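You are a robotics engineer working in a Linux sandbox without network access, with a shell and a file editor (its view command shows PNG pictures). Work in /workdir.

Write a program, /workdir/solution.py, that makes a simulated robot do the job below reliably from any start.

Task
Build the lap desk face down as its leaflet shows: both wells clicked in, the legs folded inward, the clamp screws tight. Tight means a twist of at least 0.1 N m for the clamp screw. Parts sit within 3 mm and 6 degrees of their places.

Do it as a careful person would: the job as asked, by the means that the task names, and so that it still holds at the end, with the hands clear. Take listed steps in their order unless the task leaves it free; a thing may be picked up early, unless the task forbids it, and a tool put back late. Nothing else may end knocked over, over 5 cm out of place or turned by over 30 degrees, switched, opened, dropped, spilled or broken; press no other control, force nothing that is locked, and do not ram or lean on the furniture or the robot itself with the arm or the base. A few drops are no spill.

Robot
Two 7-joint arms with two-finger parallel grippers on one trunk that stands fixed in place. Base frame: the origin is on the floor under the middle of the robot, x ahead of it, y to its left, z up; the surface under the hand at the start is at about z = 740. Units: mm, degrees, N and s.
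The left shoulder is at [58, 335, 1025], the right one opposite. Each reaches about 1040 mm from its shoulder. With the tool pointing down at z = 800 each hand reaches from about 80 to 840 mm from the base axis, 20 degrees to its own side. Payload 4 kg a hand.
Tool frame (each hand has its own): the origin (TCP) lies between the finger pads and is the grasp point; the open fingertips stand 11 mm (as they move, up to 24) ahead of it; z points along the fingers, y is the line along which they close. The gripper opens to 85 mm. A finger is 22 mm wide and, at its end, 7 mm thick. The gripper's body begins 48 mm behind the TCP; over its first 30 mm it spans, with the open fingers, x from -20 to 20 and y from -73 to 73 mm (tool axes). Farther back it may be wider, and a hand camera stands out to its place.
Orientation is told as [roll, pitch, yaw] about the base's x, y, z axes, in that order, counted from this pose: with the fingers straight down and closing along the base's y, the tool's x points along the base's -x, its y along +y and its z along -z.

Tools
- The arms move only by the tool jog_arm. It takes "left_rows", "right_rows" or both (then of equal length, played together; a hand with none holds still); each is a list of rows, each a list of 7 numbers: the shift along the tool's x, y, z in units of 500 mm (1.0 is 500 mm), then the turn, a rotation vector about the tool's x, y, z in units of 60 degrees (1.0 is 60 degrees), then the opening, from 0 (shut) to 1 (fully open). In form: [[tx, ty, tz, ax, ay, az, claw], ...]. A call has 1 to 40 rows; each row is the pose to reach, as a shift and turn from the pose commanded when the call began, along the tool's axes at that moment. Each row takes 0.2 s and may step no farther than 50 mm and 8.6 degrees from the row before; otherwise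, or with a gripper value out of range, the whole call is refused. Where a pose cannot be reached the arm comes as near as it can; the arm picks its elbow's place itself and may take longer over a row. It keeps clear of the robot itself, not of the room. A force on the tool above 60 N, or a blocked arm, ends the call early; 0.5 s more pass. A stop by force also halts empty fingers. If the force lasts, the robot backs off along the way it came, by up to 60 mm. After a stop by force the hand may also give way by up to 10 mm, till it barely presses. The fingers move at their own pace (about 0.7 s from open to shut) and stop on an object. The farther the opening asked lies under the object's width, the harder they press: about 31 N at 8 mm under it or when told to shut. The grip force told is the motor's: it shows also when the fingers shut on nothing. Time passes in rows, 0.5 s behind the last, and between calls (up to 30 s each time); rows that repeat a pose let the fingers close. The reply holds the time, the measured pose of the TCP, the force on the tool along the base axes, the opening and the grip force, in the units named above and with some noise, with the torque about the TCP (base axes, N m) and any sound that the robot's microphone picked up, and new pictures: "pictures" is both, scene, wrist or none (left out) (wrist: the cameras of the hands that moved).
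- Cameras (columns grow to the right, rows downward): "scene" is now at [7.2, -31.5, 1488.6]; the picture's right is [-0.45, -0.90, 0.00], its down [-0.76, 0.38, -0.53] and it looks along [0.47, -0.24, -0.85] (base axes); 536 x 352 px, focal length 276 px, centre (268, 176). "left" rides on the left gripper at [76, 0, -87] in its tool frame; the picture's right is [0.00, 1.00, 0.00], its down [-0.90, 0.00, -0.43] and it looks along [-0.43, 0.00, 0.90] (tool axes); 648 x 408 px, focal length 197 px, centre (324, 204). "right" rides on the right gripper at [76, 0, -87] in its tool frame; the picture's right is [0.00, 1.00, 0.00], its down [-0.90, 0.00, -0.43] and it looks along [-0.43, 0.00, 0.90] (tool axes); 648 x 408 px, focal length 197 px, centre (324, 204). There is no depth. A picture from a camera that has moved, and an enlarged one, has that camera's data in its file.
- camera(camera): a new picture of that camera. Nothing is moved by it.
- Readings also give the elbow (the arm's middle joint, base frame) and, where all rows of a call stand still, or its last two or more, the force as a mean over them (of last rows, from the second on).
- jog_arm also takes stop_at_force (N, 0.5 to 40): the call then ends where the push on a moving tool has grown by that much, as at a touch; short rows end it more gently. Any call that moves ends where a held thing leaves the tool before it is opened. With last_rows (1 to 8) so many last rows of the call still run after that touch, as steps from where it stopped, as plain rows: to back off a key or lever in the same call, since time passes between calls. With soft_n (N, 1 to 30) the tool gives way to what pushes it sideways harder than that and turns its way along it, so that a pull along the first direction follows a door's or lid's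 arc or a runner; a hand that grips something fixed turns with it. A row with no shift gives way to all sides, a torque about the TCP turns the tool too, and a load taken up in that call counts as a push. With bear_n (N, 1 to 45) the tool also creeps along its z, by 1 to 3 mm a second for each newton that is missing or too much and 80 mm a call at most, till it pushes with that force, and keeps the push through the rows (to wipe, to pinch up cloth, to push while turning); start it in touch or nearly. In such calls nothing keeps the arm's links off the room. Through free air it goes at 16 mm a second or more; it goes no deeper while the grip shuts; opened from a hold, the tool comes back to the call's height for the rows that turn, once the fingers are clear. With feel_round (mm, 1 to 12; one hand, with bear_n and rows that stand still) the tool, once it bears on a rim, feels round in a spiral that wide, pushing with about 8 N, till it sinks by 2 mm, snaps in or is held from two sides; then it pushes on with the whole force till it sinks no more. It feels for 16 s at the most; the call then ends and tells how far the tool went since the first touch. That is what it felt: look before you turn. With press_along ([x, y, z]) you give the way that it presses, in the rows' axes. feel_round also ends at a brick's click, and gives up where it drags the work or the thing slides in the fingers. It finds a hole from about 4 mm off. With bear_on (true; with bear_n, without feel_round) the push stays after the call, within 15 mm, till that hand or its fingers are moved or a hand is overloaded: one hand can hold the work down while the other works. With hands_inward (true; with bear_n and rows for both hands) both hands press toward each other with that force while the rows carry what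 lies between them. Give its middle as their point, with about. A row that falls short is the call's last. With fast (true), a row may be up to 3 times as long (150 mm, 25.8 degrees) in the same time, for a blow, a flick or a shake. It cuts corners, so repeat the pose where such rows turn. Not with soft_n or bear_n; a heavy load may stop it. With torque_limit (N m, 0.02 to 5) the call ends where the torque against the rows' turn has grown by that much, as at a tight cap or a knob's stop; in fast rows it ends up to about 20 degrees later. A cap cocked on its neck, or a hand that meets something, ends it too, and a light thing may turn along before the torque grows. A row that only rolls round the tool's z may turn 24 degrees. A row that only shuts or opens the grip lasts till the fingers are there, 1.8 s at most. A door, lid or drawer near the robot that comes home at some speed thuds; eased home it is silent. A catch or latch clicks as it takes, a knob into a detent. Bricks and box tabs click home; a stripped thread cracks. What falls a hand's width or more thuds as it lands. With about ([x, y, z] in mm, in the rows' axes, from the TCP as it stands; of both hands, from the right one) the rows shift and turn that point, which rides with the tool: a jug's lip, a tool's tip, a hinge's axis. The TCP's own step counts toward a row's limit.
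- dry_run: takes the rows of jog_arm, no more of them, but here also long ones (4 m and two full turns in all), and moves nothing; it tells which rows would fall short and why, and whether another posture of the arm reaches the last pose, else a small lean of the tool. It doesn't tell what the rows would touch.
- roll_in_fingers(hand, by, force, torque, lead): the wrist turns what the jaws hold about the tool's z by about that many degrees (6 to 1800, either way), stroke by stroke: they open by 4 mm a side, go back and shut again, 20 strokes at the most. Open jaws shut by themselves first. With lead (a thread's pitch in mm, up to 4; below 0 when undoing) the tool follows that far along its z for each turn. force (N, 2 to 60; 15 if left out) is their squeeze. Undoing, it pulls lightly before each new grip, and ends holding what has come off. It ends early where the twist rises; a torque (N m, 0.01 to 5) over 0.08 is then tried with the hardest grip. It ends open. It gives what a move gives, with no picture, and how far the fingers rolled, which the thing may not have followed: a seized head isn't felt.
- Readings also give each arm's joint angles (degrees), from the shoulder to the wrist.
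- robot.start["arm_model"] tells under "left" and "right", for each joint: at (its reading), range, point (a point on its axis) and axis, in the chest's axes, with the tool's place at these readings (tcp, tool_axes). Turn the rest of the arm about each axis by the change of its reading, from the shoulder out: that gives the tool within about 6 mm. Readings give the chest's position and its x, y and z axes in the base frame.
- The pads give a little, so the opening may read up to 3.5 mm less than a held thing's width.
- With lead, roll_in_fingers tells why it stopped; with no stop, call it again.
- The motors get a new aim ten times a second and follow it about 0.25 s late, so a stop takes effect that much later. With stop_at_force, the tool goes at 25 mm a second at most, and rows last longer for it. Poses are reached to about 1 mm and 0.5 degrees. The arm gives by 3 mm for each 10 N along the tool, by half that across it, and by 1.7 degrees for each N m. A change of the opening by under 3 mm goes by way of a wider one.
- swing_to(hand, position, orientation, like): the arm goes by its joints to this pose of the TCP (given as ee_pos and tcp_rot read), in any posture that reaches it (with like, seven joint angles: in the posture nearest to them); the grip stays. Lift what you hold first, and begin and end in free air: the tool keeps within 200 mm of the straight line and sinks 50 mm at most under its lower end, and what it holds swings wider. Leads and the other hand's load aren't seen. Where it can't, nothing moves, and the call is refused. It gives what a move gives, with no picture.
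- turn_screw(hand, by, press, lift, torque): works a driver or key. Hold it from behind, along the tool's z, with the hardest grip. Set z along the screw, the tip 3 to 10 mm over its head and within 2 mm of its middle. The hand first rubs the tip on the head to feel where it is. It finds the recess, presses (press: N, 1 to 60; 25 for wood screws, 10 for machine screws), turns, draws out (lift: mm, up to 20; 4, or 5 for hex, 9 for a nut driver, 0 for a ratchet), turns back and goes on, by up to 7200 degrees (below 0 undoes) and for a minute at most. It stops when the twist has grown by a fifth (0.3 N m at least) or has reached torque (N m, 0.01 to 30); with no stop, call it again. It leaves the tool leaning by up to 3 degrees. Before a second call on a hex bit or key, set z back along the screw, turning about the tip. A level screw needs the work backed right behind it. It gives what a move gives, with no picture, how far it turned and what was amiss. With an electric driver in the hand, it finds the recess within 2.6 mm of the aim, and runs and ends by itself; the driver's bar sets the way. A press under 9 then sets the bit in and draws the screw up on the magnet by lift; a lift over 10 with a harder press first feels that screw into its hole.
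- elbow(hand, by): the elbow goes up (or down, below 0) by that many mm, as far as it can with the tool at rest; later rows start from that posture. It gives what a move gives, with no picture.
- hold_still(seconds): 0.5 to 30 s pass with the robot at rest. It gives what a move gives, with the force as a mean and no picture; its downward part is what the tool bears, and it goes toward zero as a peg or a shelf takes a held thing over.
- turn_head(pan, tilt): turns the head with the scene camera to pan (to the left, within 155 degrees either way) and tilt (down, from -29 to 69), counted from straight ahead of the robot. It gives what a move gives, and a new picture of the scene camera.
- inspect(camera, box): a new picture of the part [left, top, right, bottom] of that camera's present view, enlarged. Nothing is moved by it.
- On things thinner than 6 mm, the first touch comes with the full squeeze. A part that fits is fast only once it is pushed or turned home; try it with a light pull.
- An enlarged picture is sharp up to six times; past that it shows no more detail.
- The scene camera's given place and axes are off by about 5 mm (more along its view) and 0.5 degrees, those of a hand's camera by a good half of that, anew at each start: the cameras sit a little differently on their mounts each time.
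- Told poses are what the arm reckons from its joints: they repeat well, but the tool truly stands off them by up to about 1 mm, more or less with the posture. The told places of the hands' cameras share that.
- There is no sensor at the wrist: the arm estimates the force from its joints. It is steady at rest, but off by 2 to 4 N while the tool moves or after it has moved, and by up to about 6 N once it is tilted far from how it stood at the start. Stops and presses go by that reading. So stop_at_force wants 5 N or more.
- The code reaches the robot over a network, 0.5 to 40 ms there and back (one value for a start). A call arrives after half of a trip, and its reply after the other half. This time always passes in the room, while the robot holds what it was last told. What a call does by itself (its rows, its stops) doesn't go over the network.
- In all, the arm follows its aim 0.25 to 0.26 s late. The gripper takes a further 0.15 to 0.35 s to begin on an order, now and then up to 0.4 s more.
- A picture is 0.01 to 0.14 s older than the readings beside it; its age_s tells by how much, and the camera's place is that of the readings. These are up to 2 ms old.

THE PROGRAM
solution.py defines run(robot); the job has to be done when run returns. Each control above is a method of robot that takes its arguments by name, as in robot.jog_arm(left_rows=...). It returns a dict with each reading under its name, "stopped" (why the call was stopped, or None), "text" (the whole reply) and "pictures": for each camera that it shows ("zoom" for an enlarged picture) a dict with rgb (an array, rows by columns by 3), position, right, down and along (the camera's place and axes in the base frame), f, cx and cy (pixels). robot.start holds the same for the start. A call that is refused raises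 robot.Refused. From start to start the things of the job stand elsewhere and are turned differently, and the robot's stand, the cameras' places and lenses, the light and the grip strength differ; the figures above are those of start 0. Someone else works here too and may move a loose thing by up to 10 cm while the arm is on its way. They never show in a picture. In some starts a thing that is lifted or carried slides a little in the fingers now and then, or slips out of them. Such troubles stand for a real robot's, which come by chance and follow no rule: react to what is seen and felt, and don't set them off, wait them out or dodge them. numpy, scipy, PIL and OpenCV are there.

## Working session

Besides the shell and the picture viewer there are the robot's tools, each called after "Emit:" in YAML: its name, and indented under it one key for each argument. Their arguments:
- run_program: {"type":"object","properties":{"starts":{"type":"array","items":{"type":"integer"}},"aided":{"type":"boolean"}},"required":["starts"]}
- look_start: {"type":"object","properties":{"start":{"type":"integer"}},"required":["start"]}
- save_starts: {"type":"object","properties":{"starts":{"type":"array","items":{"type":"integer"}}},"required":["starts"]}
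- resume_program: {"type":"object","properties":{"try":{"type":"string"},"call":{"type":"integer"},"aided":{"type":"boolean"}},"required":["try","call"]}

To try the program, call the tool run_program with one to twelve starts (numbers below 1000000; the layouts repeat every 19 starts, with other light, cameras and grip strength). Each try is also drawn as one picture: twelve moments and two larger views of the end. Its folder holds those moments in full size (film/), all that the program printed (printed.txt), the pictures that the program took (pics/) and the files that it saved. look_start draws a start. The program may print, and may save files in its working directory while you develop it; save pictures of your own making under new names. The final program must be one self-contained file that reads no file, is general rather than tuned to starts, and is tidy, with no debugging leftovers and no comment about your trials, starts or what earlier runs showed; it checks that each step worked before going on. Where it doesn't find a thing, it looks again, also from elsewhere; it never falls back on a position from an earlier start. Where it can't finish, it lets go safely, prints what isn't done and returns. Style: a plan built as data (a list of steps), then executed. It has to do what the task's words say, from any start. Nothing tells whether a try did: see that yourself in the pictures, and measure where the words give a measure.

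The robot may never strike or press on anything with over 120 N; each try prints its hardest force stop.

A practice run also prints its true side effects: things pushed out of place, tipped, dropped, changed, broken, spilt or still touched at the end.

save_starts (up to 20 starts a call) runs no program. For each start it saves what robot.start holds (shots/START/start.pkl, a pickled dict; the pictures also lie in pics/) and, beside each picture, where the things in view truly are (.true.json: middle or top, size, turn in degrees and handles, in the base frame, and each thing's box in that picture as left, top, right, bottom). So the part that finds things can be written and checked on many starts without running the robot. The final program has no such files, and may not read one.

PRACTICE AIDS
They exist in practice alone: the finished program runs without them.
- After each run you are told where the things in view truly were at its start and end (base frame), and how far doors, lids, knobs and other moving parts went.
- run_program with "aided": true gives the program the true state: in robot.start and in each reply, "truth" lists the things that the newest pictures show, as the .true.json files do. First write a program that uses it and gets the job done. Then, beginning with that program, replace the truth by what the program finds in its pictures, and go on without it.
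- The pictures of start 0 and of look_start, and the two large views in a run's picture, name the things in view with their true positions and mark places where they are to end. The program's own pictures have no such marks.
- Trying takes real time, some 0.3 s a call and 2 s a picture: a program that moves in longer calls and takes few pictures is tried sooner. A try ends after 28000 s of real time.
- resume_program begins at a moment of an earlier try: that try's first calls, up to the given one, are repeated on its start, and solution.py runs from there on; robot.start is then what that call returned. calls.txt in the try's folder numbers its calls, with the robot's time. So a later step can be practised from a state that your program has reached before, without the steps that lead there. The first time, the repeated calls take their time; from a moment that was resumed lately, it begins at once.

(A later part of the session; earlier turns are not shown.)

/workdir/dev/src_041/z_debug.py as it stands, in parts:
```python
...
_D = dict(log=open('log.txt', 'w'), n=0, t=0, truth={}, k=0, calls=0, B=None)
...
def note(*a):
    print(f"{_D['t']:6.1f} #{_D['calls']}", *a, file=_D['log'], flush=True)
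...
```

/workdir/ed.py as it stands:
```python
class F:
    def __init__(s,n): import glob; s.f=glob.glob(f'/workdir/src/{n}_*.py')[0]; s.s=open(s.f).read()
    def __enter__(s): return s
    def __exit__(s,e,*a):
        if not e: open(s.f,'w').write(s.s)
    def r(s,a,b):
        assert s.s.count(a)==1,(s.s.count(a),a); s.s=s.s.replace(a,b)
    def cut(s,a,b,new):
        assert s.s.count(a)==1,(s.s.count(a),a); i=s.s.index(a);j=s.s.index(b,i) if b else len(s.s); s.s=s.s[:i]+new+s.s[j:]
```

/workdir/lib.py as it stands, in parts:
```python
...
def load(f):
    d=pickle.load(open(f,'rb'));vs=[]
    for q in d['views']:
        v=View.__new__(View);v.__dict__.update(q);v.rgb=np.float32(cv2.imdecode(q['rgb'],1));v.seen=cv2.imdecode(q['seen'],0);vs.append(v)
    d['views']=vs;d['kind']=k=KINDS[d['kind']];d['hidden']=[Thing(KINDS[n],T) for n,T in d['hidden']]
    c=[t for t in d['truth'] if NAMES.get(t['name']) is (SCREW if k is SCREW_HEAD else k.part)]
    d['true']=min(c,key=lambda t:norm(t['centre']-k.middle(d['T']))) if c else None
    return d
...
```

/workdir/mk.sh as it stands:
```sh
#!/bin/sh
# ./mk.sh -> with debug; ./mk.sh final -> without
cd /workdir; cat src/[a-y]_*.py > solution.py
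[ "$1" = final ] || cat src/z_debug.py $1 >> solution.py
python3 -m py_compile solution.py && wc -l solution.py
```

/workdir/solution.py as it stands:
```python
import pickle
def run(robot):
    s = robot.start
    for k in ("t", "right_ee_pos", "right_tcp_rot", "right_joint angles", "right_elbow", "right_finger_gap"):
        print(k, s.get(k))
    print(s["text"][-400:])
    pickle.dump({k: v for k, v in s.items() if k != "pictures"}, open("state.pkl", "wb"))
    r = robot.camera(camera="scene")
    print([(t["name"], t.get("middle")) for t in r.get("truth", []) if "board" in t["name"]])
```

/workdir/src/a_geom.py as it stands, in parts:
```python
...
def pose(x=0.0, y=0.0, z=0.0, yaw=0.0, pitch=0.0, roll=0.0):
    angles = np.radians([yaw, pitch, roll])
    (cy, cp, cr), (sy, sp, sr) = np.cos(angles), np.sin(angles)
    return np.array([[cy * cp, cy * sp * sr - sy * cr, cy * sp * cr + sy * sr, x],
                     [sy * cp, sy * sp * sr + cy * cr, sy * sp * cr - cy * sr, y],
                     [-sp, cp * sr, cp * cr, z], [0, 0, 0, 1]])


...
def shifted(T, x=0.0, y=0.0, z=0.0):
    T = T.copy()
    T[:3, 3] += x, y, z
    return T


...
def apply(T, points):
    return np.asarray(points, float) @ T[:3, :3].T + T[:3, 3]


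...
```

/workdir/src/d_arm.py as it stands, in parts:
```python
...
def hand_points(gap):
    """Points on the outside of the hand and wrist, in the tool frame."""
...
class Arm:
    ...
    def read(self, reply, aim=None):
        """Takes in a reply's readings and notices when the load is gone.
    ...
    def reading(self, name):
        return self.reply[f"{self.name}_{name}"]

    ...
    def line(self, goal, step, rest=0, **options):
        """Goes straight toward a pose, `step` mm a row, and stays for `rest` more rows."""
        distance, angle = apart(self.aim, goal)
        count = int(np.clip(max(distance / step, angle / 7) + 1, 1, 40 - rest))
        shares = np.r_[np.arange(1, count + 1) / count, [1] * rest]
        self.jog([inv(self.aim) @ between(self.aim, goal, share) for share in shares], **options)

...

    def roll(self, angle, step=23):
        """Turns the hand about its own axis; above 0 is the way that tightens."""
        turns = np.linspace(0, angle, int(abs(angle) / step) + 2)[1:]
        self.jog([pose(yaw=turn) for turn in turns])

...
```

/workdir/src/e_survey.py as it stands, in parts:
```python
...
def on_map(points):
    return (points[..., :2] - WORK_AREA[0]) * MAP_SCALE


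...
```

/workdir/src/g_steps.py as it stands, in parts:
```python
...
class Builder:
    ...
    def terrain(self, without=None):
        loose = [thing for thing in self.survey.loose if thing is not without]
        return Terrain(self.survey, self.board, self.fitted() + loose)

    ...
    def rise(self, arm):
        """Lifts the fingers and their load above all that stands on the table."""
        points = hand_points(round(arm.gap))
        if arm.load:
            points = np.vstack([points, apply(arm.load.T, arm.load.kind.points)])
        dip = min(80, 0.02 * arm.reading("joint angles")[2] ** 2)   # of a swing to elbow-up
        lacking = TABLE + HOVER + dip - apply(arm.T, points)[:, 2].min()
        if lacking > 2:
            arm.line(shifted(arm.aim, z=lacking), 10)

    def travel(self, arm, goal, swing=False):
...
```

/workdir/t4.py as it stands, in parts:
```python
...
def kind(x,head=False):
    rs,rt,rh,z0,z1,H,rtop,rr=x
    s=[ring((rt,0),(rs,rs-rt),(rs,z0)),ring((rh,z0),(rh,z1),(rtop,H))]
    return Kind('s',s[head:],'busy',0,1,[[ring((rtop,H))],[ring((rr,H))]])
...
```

Emit:
resume_program:
  try: "041_start121"
  call: 333

```text
start 121: the program ran to its end; ended at 607 s after 1 calls; force stops 0; side effects: none; picture: runs/043_start121/film.png
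truly, at the start (base frame, mm): desk board middle [344.0, -26.0, 755.0], turned -91.0 degrees; folding leg middle [334.0, -359.0, 745.0], turned -162.0 degrees; folding leg middle [549.0, -385.0, 745.0], turned -45.0 degrees; leg clamp middle [517.0, 90.0, 744.0], turned 9.0 degrees; leg clamp middle [512.0, -13.0, 744.0], turned 132.0 degrees; leg clamp middle [644.0, 176.0, 744.0], turned 2.0 degrees; leg clamp middle [587.0, -211.0, 744.0], turned -19.0 degrees; clamp screw middle [467.0, 234.0, 751.0], turned -81.0 degrees; clamp screw middle [647.0, -136.0, 751.0], turned -36.0 degrees; clamp screw middle [530.0, 186.0, 751.0], turned -162.0 degrees; clamp screw middle [493.0, 31.0, 751.0], turned -52.0 degrees; pen well middle [510.0, -230.0, 753.0], turned -81.0 degrees; crayon well middle [540.0, -124.0, 752.0], turned -89.0 degrees; screw holder middle [570.0, 50.0, 746.0], turned -90.0 degrees; lap desk leaflet middle [803.0, -183.0, 873.0], turned -83.0 degrees; bangle middle [525.0, 300.0, 747.0], turned 130.0 degrees
truly, at the end (base frame, mm): desk board middle [372.0, -15.0, 755.0], turned -100.0 degrees; folding leg middle [385.0, 64.0, 757.0], turned -100.0 degrees; folding leg middle [358.0, -94.0, 757.0], turned 80.0 degrees; leg clamp middle [346.0, 132.0, 767.0], turned 78.0 degrees; leg clamp middle [296.0, -143.0, 767.0], turned -100.0 degrees; leg clamp middle [455.0, 150.0, 756.0], turned -100.0 degrees; leg clamp middle [397.0, -162.0, 767.0], turned -100.0 degrees; clamp screw middle [647.0, -136.0, 751.0], turned -36.0 degrees; clamp screw middle [530.0, 186.0, 751.0], turned -162.0 degrees; pen well middle [358.0, -92.0, 757.0], turned 179.0 degrees; crayon well middle [386.0, 61.0, 756.0], turned 80.0 degrees; bangle middle [525.0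, 300.0, 747.0], turned 130.0 degrees; screw holder middle [570.0, 50.0, 746.0], turned -90.0 degrees; bangle middle [620.0, 300.0, 747.0], turned -173.0 degrees; assembly screwdriver middle [640.0, 10.0, 755.0], turned -90.0 degrees; bangle middle [520.0, 395.0, 747.0], turned -150.0 degrees
t 607.4
right_ee_pos [513.4, 170.5, 824.4]
right_tcp_rot [-0.1, -0.2, -135.1]
right_joint angles [47.2, 62.7, -1.5, 42.9, 1.3, 74.6, -3.3]
right_elbow [317.9, -59.0, 1218.1]
right_finger_gap 19.2
.4, 170.5, 824.4]
right_tcp_rot: [-0.1, -0.2, -135.1]
right_wrist_force: [-1.5, -0.9, -1.1]
right_torque: [0.07, -0.22, 0.02]
right_finger_gap: 19.2
right_finger_force: 0.1
right_joint angles: [47.2, 62.7, -1.5, 42.9, 1.3, 74.6, -3.3]
right_elbow: [317.9, -59.0, 1218.1]
chest position: [-0.1, -0.0, 1024.9]
chest axes: [[1.0, 0.0, 0.0], [0.0, 1.0, 0.0], [0.0, 0.0, 1.0]]
head pan, tilt: [-0.1, 58.1]
[]
```

```bash
cd /workdir && ./mk.sh final && ls runs/042_start121 && cat > t24.py <<'E'
import pickle, numpy as np, glob
import solution as S
from scipy.spatial.transform import Rotation as R
st = pickle.load(open(sorted(glob.glob('shots/*/start.pkl'))[0],'rb'))
m = st['arm_model']['right']
if __name__=='__main__':
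    for k,v in m.items(): print(k, v)
def fk(q, m=m, chest=st['chest position']):
    T=np.eye(4)
    for a,at,p,ax in zip(q,m['at'],m['point'],m['axis']):
        J=np.eye(4); J[:3,:3]=R.from_rotvec(np.multiply(ax,a-at),degrees=True).as_matrix()
        T=T@S.pose(*p)@J@S.inv(S.pose(*p))
    E=S.pose(*m['tcp']); E[:3,:3]=np.transpose(m['tool_axes'])
    return S.pose(*chest)@T@E
if __name__=='__main__':
    a=np.array([27.1, 64.7, -83.8, 84.3, 64.1, 86.7, 69.8]); b=np.array([47.2, 62.7, -1.5, 42.9, 1.3, 74.6, -3.3])
    for s in np.linspace(0,1,11):
        T=fk(a+(b-a)*s); print(round(s,1),T[:3,3].round(),T[:3,2].round(2), S.apply(T,S.hand_points(19))[:,2].min().round())
E
python3 t24.py
```

```text
1477 solution.py
calls.txt
film
film.png
pics
printed.txt
solution.py
state.pkl
at [-27.65, 31.46, -68.31, 79.34, 29.02, 88.09, 141.64]
range [[-175.0, 175.0], [-126.0, 126.0], [-175.0, 175.0], [2.0, 145.0], [-175.0, 175.0], [-117.0, 117.0], [-175.0, 175.0]]
point [[60.0, -330.0, -128.4], [57.5, -334.8, 0.0], [151.8, -391.4, 179.5], [245.7, -437.9, 362.0], [405.6, -304.1, 358.5], [488.6, -238.3, 355.1], [488.6, -238.0, 187.7]]
axis [[0.0, 0.0, 1.0], [0.464, 0.8858, 0.0], [-0.4623, 0.2422, -0.853], [-0.5307, 0.6951, 0.485], [-0.7837, -0.6204, 0.0317], [-0.6207, 0.7841, 0.0002], [-0.0011, -0.0011, 1.0]]
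slides [False, False, False, False, False, False, False]
tcp [488.8, -237.8, 45.6]
tool_axes [[-1.0, -0.0001, -0.0011], [-0.0001, 1.0, 0.0011], [0.0011, 0.0011, -1.0]]
0.0 [294. 128. 889.] [-0.  0. -1.] 865.0
0.1 [299. 120. 863.] [-0.06 -0.09 -0.99] 837.0
0.2 [308. 114. 841.] [-0.1  -0.15 -0.98] 814.0
0.3 [320. 111. 822.] [-0.15 -0.19 -0.97] 795.0
0.4 [336. 111. 808.] [-0.18 -0.2  -0.96] 780.0
0.5 [357. 115. 798.] [-0.19 -0.2  -0.96] 769.0
0.6 [382. 121. 792.] [-0.19 -0.18 -0.96] 763.0
0.7 [411. 130. 790.] [-0.17 -0.15 -0.97] 763.0
0.8 [444. 141. 795.] [-0.13 -0.1  -0.99] 768.0
0.9 [479. 154. 806.] [-0.08 -0.06 -1.  ] 781.0
1.0 [514. 170. 824.] [-0. -0. -1.] 800.0
```

```bash
cd /workdir; cat src/z_debug.py; cat lg.sh; cat > solution.py <<'E'
def show(s):
    print([s.get(k) for k in ("t", "right_ee_pos", "right_tcp_rot", "right_joint angles", "right_elbow", "stopped")])
    print(s["text"][:200].split("t:")[0])
def run(robot):
    show(robot.start)
    for by in (400, 100, 30):
        try:
            show(robot.elbow(hand="right", by=by))
        except robot.Refused as e:
            print("refused", by, e)
E
```

```text
# ================================================================= development logging only
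import pickle, time, traceback, warnings
warnings.simplefilter('ignore')
np.set_printoptions(precision=2, suppress=True, linewidth=200)
_D = dict(log=open('log.txt', 'w'), n=0, t=0, truth={}, k=0, calls=0, B=None)
_NAMES = {'desk board': BOARD, 'pen well': PEN_WELL, 'crayon well': CRAYON_WELL, 'folding leg': LEG, 'leg clamp': CLAMP, 'clamp screw': SCREW}
def note(*a):
    print(f"{_D['t']:6.1f} #{_D['calls']}", *a, file=_D['log'], flush=True)
def _six(T):
    return np.r_[T[:3, 3], Rotation.from_matrix(T[:3, :3]).as_euler('xyz', degrees=True)[::-1]]
def _near(kind, p):
    c = [t for t in _D['truth'] if _NAMES.get(t['name']) is (SCREW if kind is SCREW_HEAD else kind.part)]
    if not c: return ''
    t = min(c, key=lambda t: norm(np.subtract(t['centre'], p)))
    return f"TRUE {[int(x) for x in t['centre']]} y{t['yaw']:.0f} t{t['tilt']}"
class _Robot:
    def __init__(s, r): s.r, s.start, s.Refused = r, r.start, r.Refused
    def __getattr__(s, name):
        def f(**k):
            try: r = getattr(s.r, name)(**k)
            except s.Refused as e:
                note(name, 'REFUSED', e); raise
            _D['calls'] += 1; _D['t'] = r.get('t', _D['t'])
            if r.get('truth') and r.get('pictures'): _D['truth'] = r['truth']
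            if name == 'turn_head': _D['struth'] = r.get('truth') or []
            h = k.get('hand') or ('left' if 'left_rows' in k else 'right' if 'right_rows' in k else None)
            if h:
                rows = k.get(h + '_rows'); g = lambda x: r[f'{h}_{x}']
                known = ('t:', 'left_', 'right_', 'chest', 'head pan', 'right joints allow', 'left joints allow', 'stops so')
                note('  ', h[0], name[:5], '' if rows is None else f"{len(rows)}x{np.round(np.array(rows[-1]) * ([500] * 3 + [60] * 3 + [85]), 1).tolist()}",
                     {a: b for a, b in k.items() if np.isscalar(b) and a != 'hand'} or '', f"p{g('ee_pos')} r{g('tcp_rot')} F{g('wrist_force')} T{g('torque')[2]} g{g('finger_gap')}/{g('finger_force')} q3,7={g('joint angles')[2]},{g('joint angles')[6]} ey{g('elbow')[1]:.0f}",
                     *[l[:160] for l in r['text'].split('\n') if not l.startswith(known)])
            return r
        return f
def _draw(v, items, size=420):
    im = np.uint8((v.rgb / 255) ** .7 * 255); im[v.seen == 0] = im[v.seen == 0] * .7 + np.array([0, 0, 60])
    k = size / max(im.shape)
    im = cv2.resize(im, None, fx=k, fy=k, interpolation=cv2.INTER_CUBIC if k > 1 else cv2.INTER_AREA)
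    for kind, T in items:
        for s in kind.outlines:
            for u in np.round((v.px(apply(T, silhouette(v, s, T)[0])) + .5) * k - .5).astype(int):
                if 0 <= u[0] < im.shape[1] and 0 <= u[1] < im.shape[0]: im[u[1], u[0]] = (0, 255, 255) if kind is CRAYON_WELL else (255, 0, 0)
    return im
_refine = refine
def refine(views, kind, guesses, span, spread, frame=None, hidden=()):
    T, s = _refine(views, kind, guesses, span, spread, frame, hidden)
    if views[0].eye[2] < 1100:
        _D['n'] += 1
        note(f"SEE {_D['n']:03d} {_D.get('fn')} {kind.name if kind is kind.part else 'LYING'} s{s:.2f} mid{kind.middle(T)} ypr{_six(T)[3:]} d{kind.middle(T) - kind.middle(guesses[0])}", _near(kind, kind.middle(T)))
        im = _draw(views[0], [(kind, T)]); cv2.putText(im, f"{_D['n']} {_D.get('fn')} {s:.2f}", (3, 12), 0, .45, (255, 255, 0))
        cv2.imwrite(f"see{_D['n']:03d}.png", im[..., ::-1])
        if kind is not BOARD or s < .7:
            pickle.dump(dict(fn=_D.get('fn'), views=[dict(rgb=cv2.imencode('.png', np.uint8(v.rgb + .5))[1], seen=cv2.imencode('.png', v.seen)[1], camera=v.camera, eye=v.eye, low=v.low, level=v.level, scale=v.scale) for v in views],
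                         kind=kind.name if kind is kind.part else 'lying', guesses=guesses, span=span, spread=spread, frame=frame, hidden=[(t.kind.name, t.T) for t in hidden], T=T, s=s, truth=_D['truth'], tool=_D['B'].arm.T, gap=_D['B'].arm.gap), open(f"see{_D['n']:03d}.pkl", 'wb'))
    return T, s
_Survey = Survey
def Survey(views, *a):
    _D['views'] = views; return _Survey(views, *a)
_photograph = photograph
def photograph(*a):
    p = _photograph(*a)
    if a[1] == 'scene': _D['pics'] = []
    _D['pics'].append([{**q, 'rgb': cv2.imencode('.png', np.uint8(q['rgb']))[1]} for q in p]); return p
def _wrap(name):
    f = getattr(Builder, name)
    def g(self, *a, **k):
        _D['B'] = self; old = _D.get('fn'); _D['fn'] = name
        if not name.startswith('see'): note('==', name, *[getattr(x, 'name', '') for x in a])
        try: r = f(self, *a, **k)
        except Trouble as e:
            note('!!', name, e); raise
        finally: _D['fn'] = old
        if name == 'choose': note('   chose', r[0].name, _six(r[1].T), _six(r[1].T @ r[2].T @ DOWN), r[2].opening)
        if name == 'pull_up': self.see_screw(a[0], 0)
        if name == 'see_screw':
            same = _D.get('recess') is not None and np.corrcoef(_D['recess'], r[2])[0, 1]; _D['recess'] = r[2]
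            note(f"proud {r[1]:.2f} same {same:.3f}", apply(inv(self.arm.T), r[0]))
        if name == 'insert': note('   inserted', r)
        if name == 'see_load': note('   load', _six(self.arm.load.T @ DOWN))
        if name == 'calibrate_hand': note('   cal', _six(a[0].mount), _six(self.board))
        if name == 'look_over_table':
            _D['k'] += 1; S = self.survey
            note('   loose', [(t.kind.name[:5] if t.kind is t.kind.part else 'LYING', *_six(t.T)[:4].round().astype(int).tolist(), round(t.sureness, 2)) for t in S.loose])
            for n, v in zip(('', 'b', 'c'), _D['views']): cv2.imwrite(f"survey{_D['k']}{n}.jpg", _draw(v, [(t.kind, t.T) for t in S.loose], 1092).transpose(1, 0, 2)[::-1, ::-1, ::-1])
            note('   truth', [(t['name'][-5:], *map(int, t['centre']), t['tilt']) for t in _D['struth'] if t['name'] in _NAMES and not any(apart(pose(*t['centre']), pose(*f.kind.middle(f.T)))[0] < 8 for f in self.fitted())] if _D['k'] > 1 else '')
            pickle.dump(dict(pics=_D['pics'], cams=[v.camera for v in _D.pop('views')], truth=_D['struth'], board=self.board, fitted=[(t.kind.name, t.T) for t in self.fitted()]), open(f"survey{_D['k']}.pkl", 'wb'))
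        return r
    setattr(Builder, name, g)
for _n in [n for n in vars(Builder) if not n.startswith('_') and n not in ('fitted', 'terrain', 'goals', 'best_grasp', 'grip_head', 'turning_place', 'rise', 'travel', 'park', 'use', 'release', 'grip') and callable(getattr(Builder, n))]: _wrap(_n)
_run = run
def run(robot):
    t0 = time.time()
    try: _run(_Robot(robot))
    except Exception:
        print(traceback.format_exc()[-700:])
    print(f"sim {_D['t']:.0f} real {time.time() - t0:.0f} cpu {time.process_time():.0f}")
#!/bin/sh
# compact view of a log range
sed -n "$2p" runs/$1/log.txt | sed -E "s/ jog_a//; s/-?0\.0, /0 /g; s/, / /g; s/\{'stop_at_force': /{s/; s/ +/ /g; s/\[ /[/g; s/\.0\]/]/g" | cut -c1-${3:-170}
```

Emit:
resume_program:
  try: "041_start121"
  call: 332

```text
start 121: the program ran to its end; ended at 608 s after 3 calls; force stops 0; side effects: none; picture: runs/044_start121/film.png
truly, at the start (base frame, mm): desk board middle [344.0, -26.0, 755.0], turned -91.0 degrees; folding leg middle [334.0, -359.0, 745.0], turned -162.0 degrees; folding leg middle [549.0, -385.0, 745.0], turned -45.0 degrees; leg clamp middle [517.0, 90.0, 744.0], turned 9.0 degrees; leg clamp middle [512.0, -13.0, 744.0], turned 132.0 degrees; leg clamp middle [644.0, 176.0, 744.0], turned 2.0 degrees; leg clamp middle [587.0, -211.0, 744.0], turned -19.0 degrees; clamp screw middle [467.0, 234.0, 751.0], turned -81.0 degrees; clamp screw middle [647.0, -136.0, 751.0], turned -36.0 degrees; clamp screw middle [530.0, 186.0, 751.0], turned -162.0 degrees; clamp screw middle [493.0, 31.0, 751.0], turned -52.0 degrees; pen well middle [510.0, -230.0, 753.0], turned -81.0 degrees; crayon well middle [540.0, -124.0, 752.0], turned -89.0 degrees; screw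 holder middle [570.0, 50.0, 746.0], turned -90.0 degrees; lap desk leaflet middle [803.0, -183.0, 873.0], turned -83.0 degrees; bangle middle [525.0, 300.0, 747.0], turned 130.0 degrees
truly, at the end (base frame, mm): desk board middle [343.0, -26.0, 755.0], turned -91.0 degrees; folding leg middle [345.0, 55.0, 757.0], turned -91.0 degrees; folding leg middle [343.0, -105.0, 757.0], turned 89.0 degrees; leg clamp middle [293.0, 115.0, 767.0], turned 87.0 degrees; leg clamp middle [290.0, -164.0, 767.0], turned -91.0 degrees; leg clamp middle [397.0, 114.0, 767.0], turned -91.0 degrees; leg clamp middle [394.0, -166.0, 767.0], turned -91.0 degrees; clamp screw middle [293.0, 128.0, 765.0], turned 171.0 degrees; pen well middle [342.0, -104.0, 757.0], turned -172.0 degrees; crayon well middle [344.0, 52.0, 756.0], turned 89.0 degrees; screw holder middle [570.0, 50.0, 746.0], turned -90.0 degrees; bangle middle [525.0, 300.0, 747.0], turned 130.0 degrees; bangle middle [520.0, 395.0, 747.0], turned -150.0 degrees; assembly screwdriver middle [640.0, 10.0, 755.0], turned -90.0 degrees; bangle middle [620.0, 300.0, 747.0], turned -173.0 degrees; bangle middle [615.0, 395.0, 747.0], turned 107.0 degrees
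[603.0, [293.3, 128.4, 889.6], [0.1, 0.1, -0.8], [27.1, 64.7, -83.8, 84.3, 64.1, 86.7, 69.8], [400.9, -168.0, 1211.1], None]

[606.2, [293.6, 128.4, 889.6], [0.1, 0.0, -0.8], [57.4, 36.5, -8.9, 85.6, 6.1, 58.2, 111.5], [199.0, -122.8, 1364.0], None]

[607.1, [293.7, 128.5, 889.6], [0.1, 0.0, -0.8], [57.4, 36.5, -8.9, 85.6, 6.2, 58.2, 111.4], [199.0, -122.8, 1364.0], None]

[607.9, [293.7, 128.5, 889.5], [0.1, 0.0, -0.8], [57.4, 36.5, -8.9, 85.6, 6.2, 58.2, 111.4], [199.0, -122.8, 1364.0], None]
```

```bash
cd /workdir && ./mk.sh final && cat > st10.py <<'E'
import re,glob,sys,numpy as np
Q=[];E=[]
for f in sorted(sum((glob.glob(f'runs/{r}_*/log.txt') for r in sys.argv[1:]),[])):
    last={}; fn=''
    for l in open(f):
        m=re.search(r'== (\w+)(.*)',l)
        if m and m[1] in('tighten','fit'): fn=m[1]+m[2]
        m=re.search(r'#(\d+) +([lr]) (\w+) .*p\[([^\]]*)\].*q3,7=([-\d.]+),([-\d.]+) ey([-\d]+)',l)
        if not m: continue
        p=eval(m[4]); q=float(m[5])
        if m[3]=='swing' and m[2] in last and last[m[2]][1][2]<950: Q.append((abs(last[m[2]][0]),f[5:-8],m[2],int(m[1]),last[m[2]],p))
        last[m[2]]=(q,p,float(m[6]),fn); E.append((int(m[7]),f[5:-8],fn,q))
Q.sort(reverse=True); print(len(Q),np.histogram([q[0] for q in Q],[0,5,10,15,20,30,40,50,60,70,80,180])[0])
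for q in Q[:8]: print(q)
best={}
for e in sorted(E): best.setdefault(e[1],e)
print(sorted(best.values())[:6])
E
python3 st10.py 033 034 035 036 037
```

```text
1477 solution.py
1419 [1374   15    3    1    0    1    0    4   10    7    4]
(86.7, '034_start42', 'l', 495, (86.7, (505.7, 61.3, 890.0), 19.7, 'fit screw 3'), (645.1, 145.4, 825.3))
(84.8, '034_start38', 'l', 454, (84.8, (396.3, 39.6, 889.6), 14.5, 'fit screw 3'), (480.0, 365.3, 1180.2))
(80.7, '034_start46', 'r', 323, (-80.7, (305.1, 77.5, 890.1), 69.3, 'fit screw 2'), (463.2, 211.2, 824.3))
(80.5, '034_start47', 'l', 496, (80.5, (440.7, 55.8, 890.0), 12.7, 'fit screw 3'), (571.9, -57.5, 824.6))
(79.1, '034_start42', 'r', 349, (-79.1, (403.3, 68.2, 890.5), 83.2, 'fit screw 2'), (479.7, -364.8, 1180.0))
(79.0, '034_start49', 'r', 492, (-79.0, (348.9, 18.6, 889.2), 83.0, 'fit screw 3'), (603.2, 70.7, 824.0))
(78.2, '034_start46', 'r', 449, (-78.2, (406.7, 70.9, 890.2), 85.1, 'fit screw 3'), (480.4, -365.1, 1180.3))
(77.4, '034_start44', 'r', 473, (-77.4, (447.2, 53.2, 890.2), 91.0, 'fit screw 3'), (645.2, -146.4, 825.4))
[(-449, '037_start56', '', -66.4), (-427, '037_start51', 'fit screw 4', -1.6), (-423, '033_start15', '', -55.8), (-423, '034_start49', '', -54.4), (-423, '037_start49', '', -54.4), (-421, '037_start53', '', -58.2)]
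```

```bash
cd /workdir && python3 - <<'E'
from ed import F
with F('g') as f:
    f.r('''        """Lifts the fingers and their load above all that stands on the table."""''',
        '''        """Lifts the fingers and their load so that a swing passes over all on the table."""''')
    f.r('''        dip = min(80, 0.02 * arm.reading("joint angles")[2] ** 2)   # of a swing to elbow-up
        lacking = TABLE + HOVER + dip - apply(arm.T, points)[:, 2].min()
        if lacking > 2:
            arm.line(shifted(arm.aim, z=lacking), 10)
''','''        for _ in range(2):
            sag = min(80, 0.025 * arm.reading("joint angles")[2] ** 2)      # with the elbow out
            lacking = TABLE + HOVER + sag - apply(arm.T, points)[:, 2].min()
            if lacking > 2:
                arm.line(shifted(arm.aim, z=lacking), 10)
                if sag > 6:
                    arm.raise_elbow()
''')
    f.r('''        for _ in range(2):
            sag = min(80, 0.025 * arm.reading("joint angles")[2] ** 2)      # with the elbow out
            lacking = TABLE + HOVER + sag - apply(arm.T, points)[:, 2].min()
            if lacking > 2:
                arm.line(shifted(arm.aim, z=lacking), 10)
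                if sag > 6:
                    arm.raise_elbow()
''','''        sag = min(80, 0.02 * arm.reading("joint angles")[2] ** 2)   # of a swing with the elbow out
        lacking = TABLE + HOVER + sag - apply(arm.T, points)[:, 2].min()
        if lacking > 2:
            arm.line(shifted(arm.aim, z=lacking), 10)
        if sag > 6 and lacking > -60:
            arm.raise_elbow()
''')
with F('d') as f:
    f.r('''    def roll(self, angle''','''    def raise_elbow(self):
        self.read(self.robot.elbow(hand=self.name, by=400))

    def roll(self, angle''')
s=open('src/z_debug.py').read()
s=s.replace('''        def f(**k):
            try: r''','''        def f(**k):
            if name == 'swing_to': q0 = np.array(_D.get('last', s.start)[k['hand'] + '_joint angles'])
            try: r''')
s=s.replace('''            _D['calls'] += 1;''','''            if 'left_joint angles' in r: _D['last'] = r
            if name == 'swing_to': _clear(s.start, k['hand'], q0, np.array(r[k['hand'] + '_joint angles']))
            _D['calls'] += 1;''')
s=s.replace('''class _Robot:''','''def _clear(st, h, a, b):
    B = _D['B']
    if not B or not B.survey: return
    m, arm = st['arm_model'][h], [x for x in B.arms if x.name == h][0]
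    P = hand_points(round(arm.gap))
    if arm.load: P = np.vstack([P, apply(arm.load.T, arm.load.kind.points)])
    H = B.terrain().maps[1]; out = []
    for u in np.linspace(0, 1, 31):
        T = pose(*st['chest position'])
        for q, at, p, ax in zip(a + (b - a) * u, m['at'], m['point'], m['axis']):
            J = np.eye(4); J[:3, :3] = Rotation.from_rotvec(np.multiply(ax, q - at), degrees=True).as_matrix()
            T = T @ pose(*p) @ J @ inv(pose(*p))
        E = pose(*m['tcp']); E[:3, :3] = np.transpose(m['tool_axes']); X = apply(T @ E, P)
        i, j = on_map(X).astype(int).clip(0, np.subtract(H.shape[::-1], 1)).T
        c = X[:, 2] - H[j, i]; out.append((c.min(), u, X[c.argmin()].round().tolist(), X[:, 2].min(), X[:, 1].min() - B.survey.wall))
    w = min(out)
    note(f"CLEAR {w[0]:.0f} at {w[1]:.2f} {w[2]} low {min(o[3] for o in out):.0f} wall {min(o[4] for o in out):.0f} load {arm.load and arm.load.kind.name}")
class _Robot:''')
open('src/z_debug.py','w').write(s)
E
./mk.sh final && python3 lint.py && ./mk.sh
```

```text
1482 solution.py
undefined []
unused ['_', '__post_init__', '__init__']
attrs never read []
long [] lines 1482
[]
1600 solution.py
```

```bash
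cd /workdir && python3 - <<'E'
from ed import F
with F('g') as f:
    f.r("if sag > 6 and lacking > -60:","if sag > 6:")
E
./mk.sh
```

```text
1600 solution.py
```

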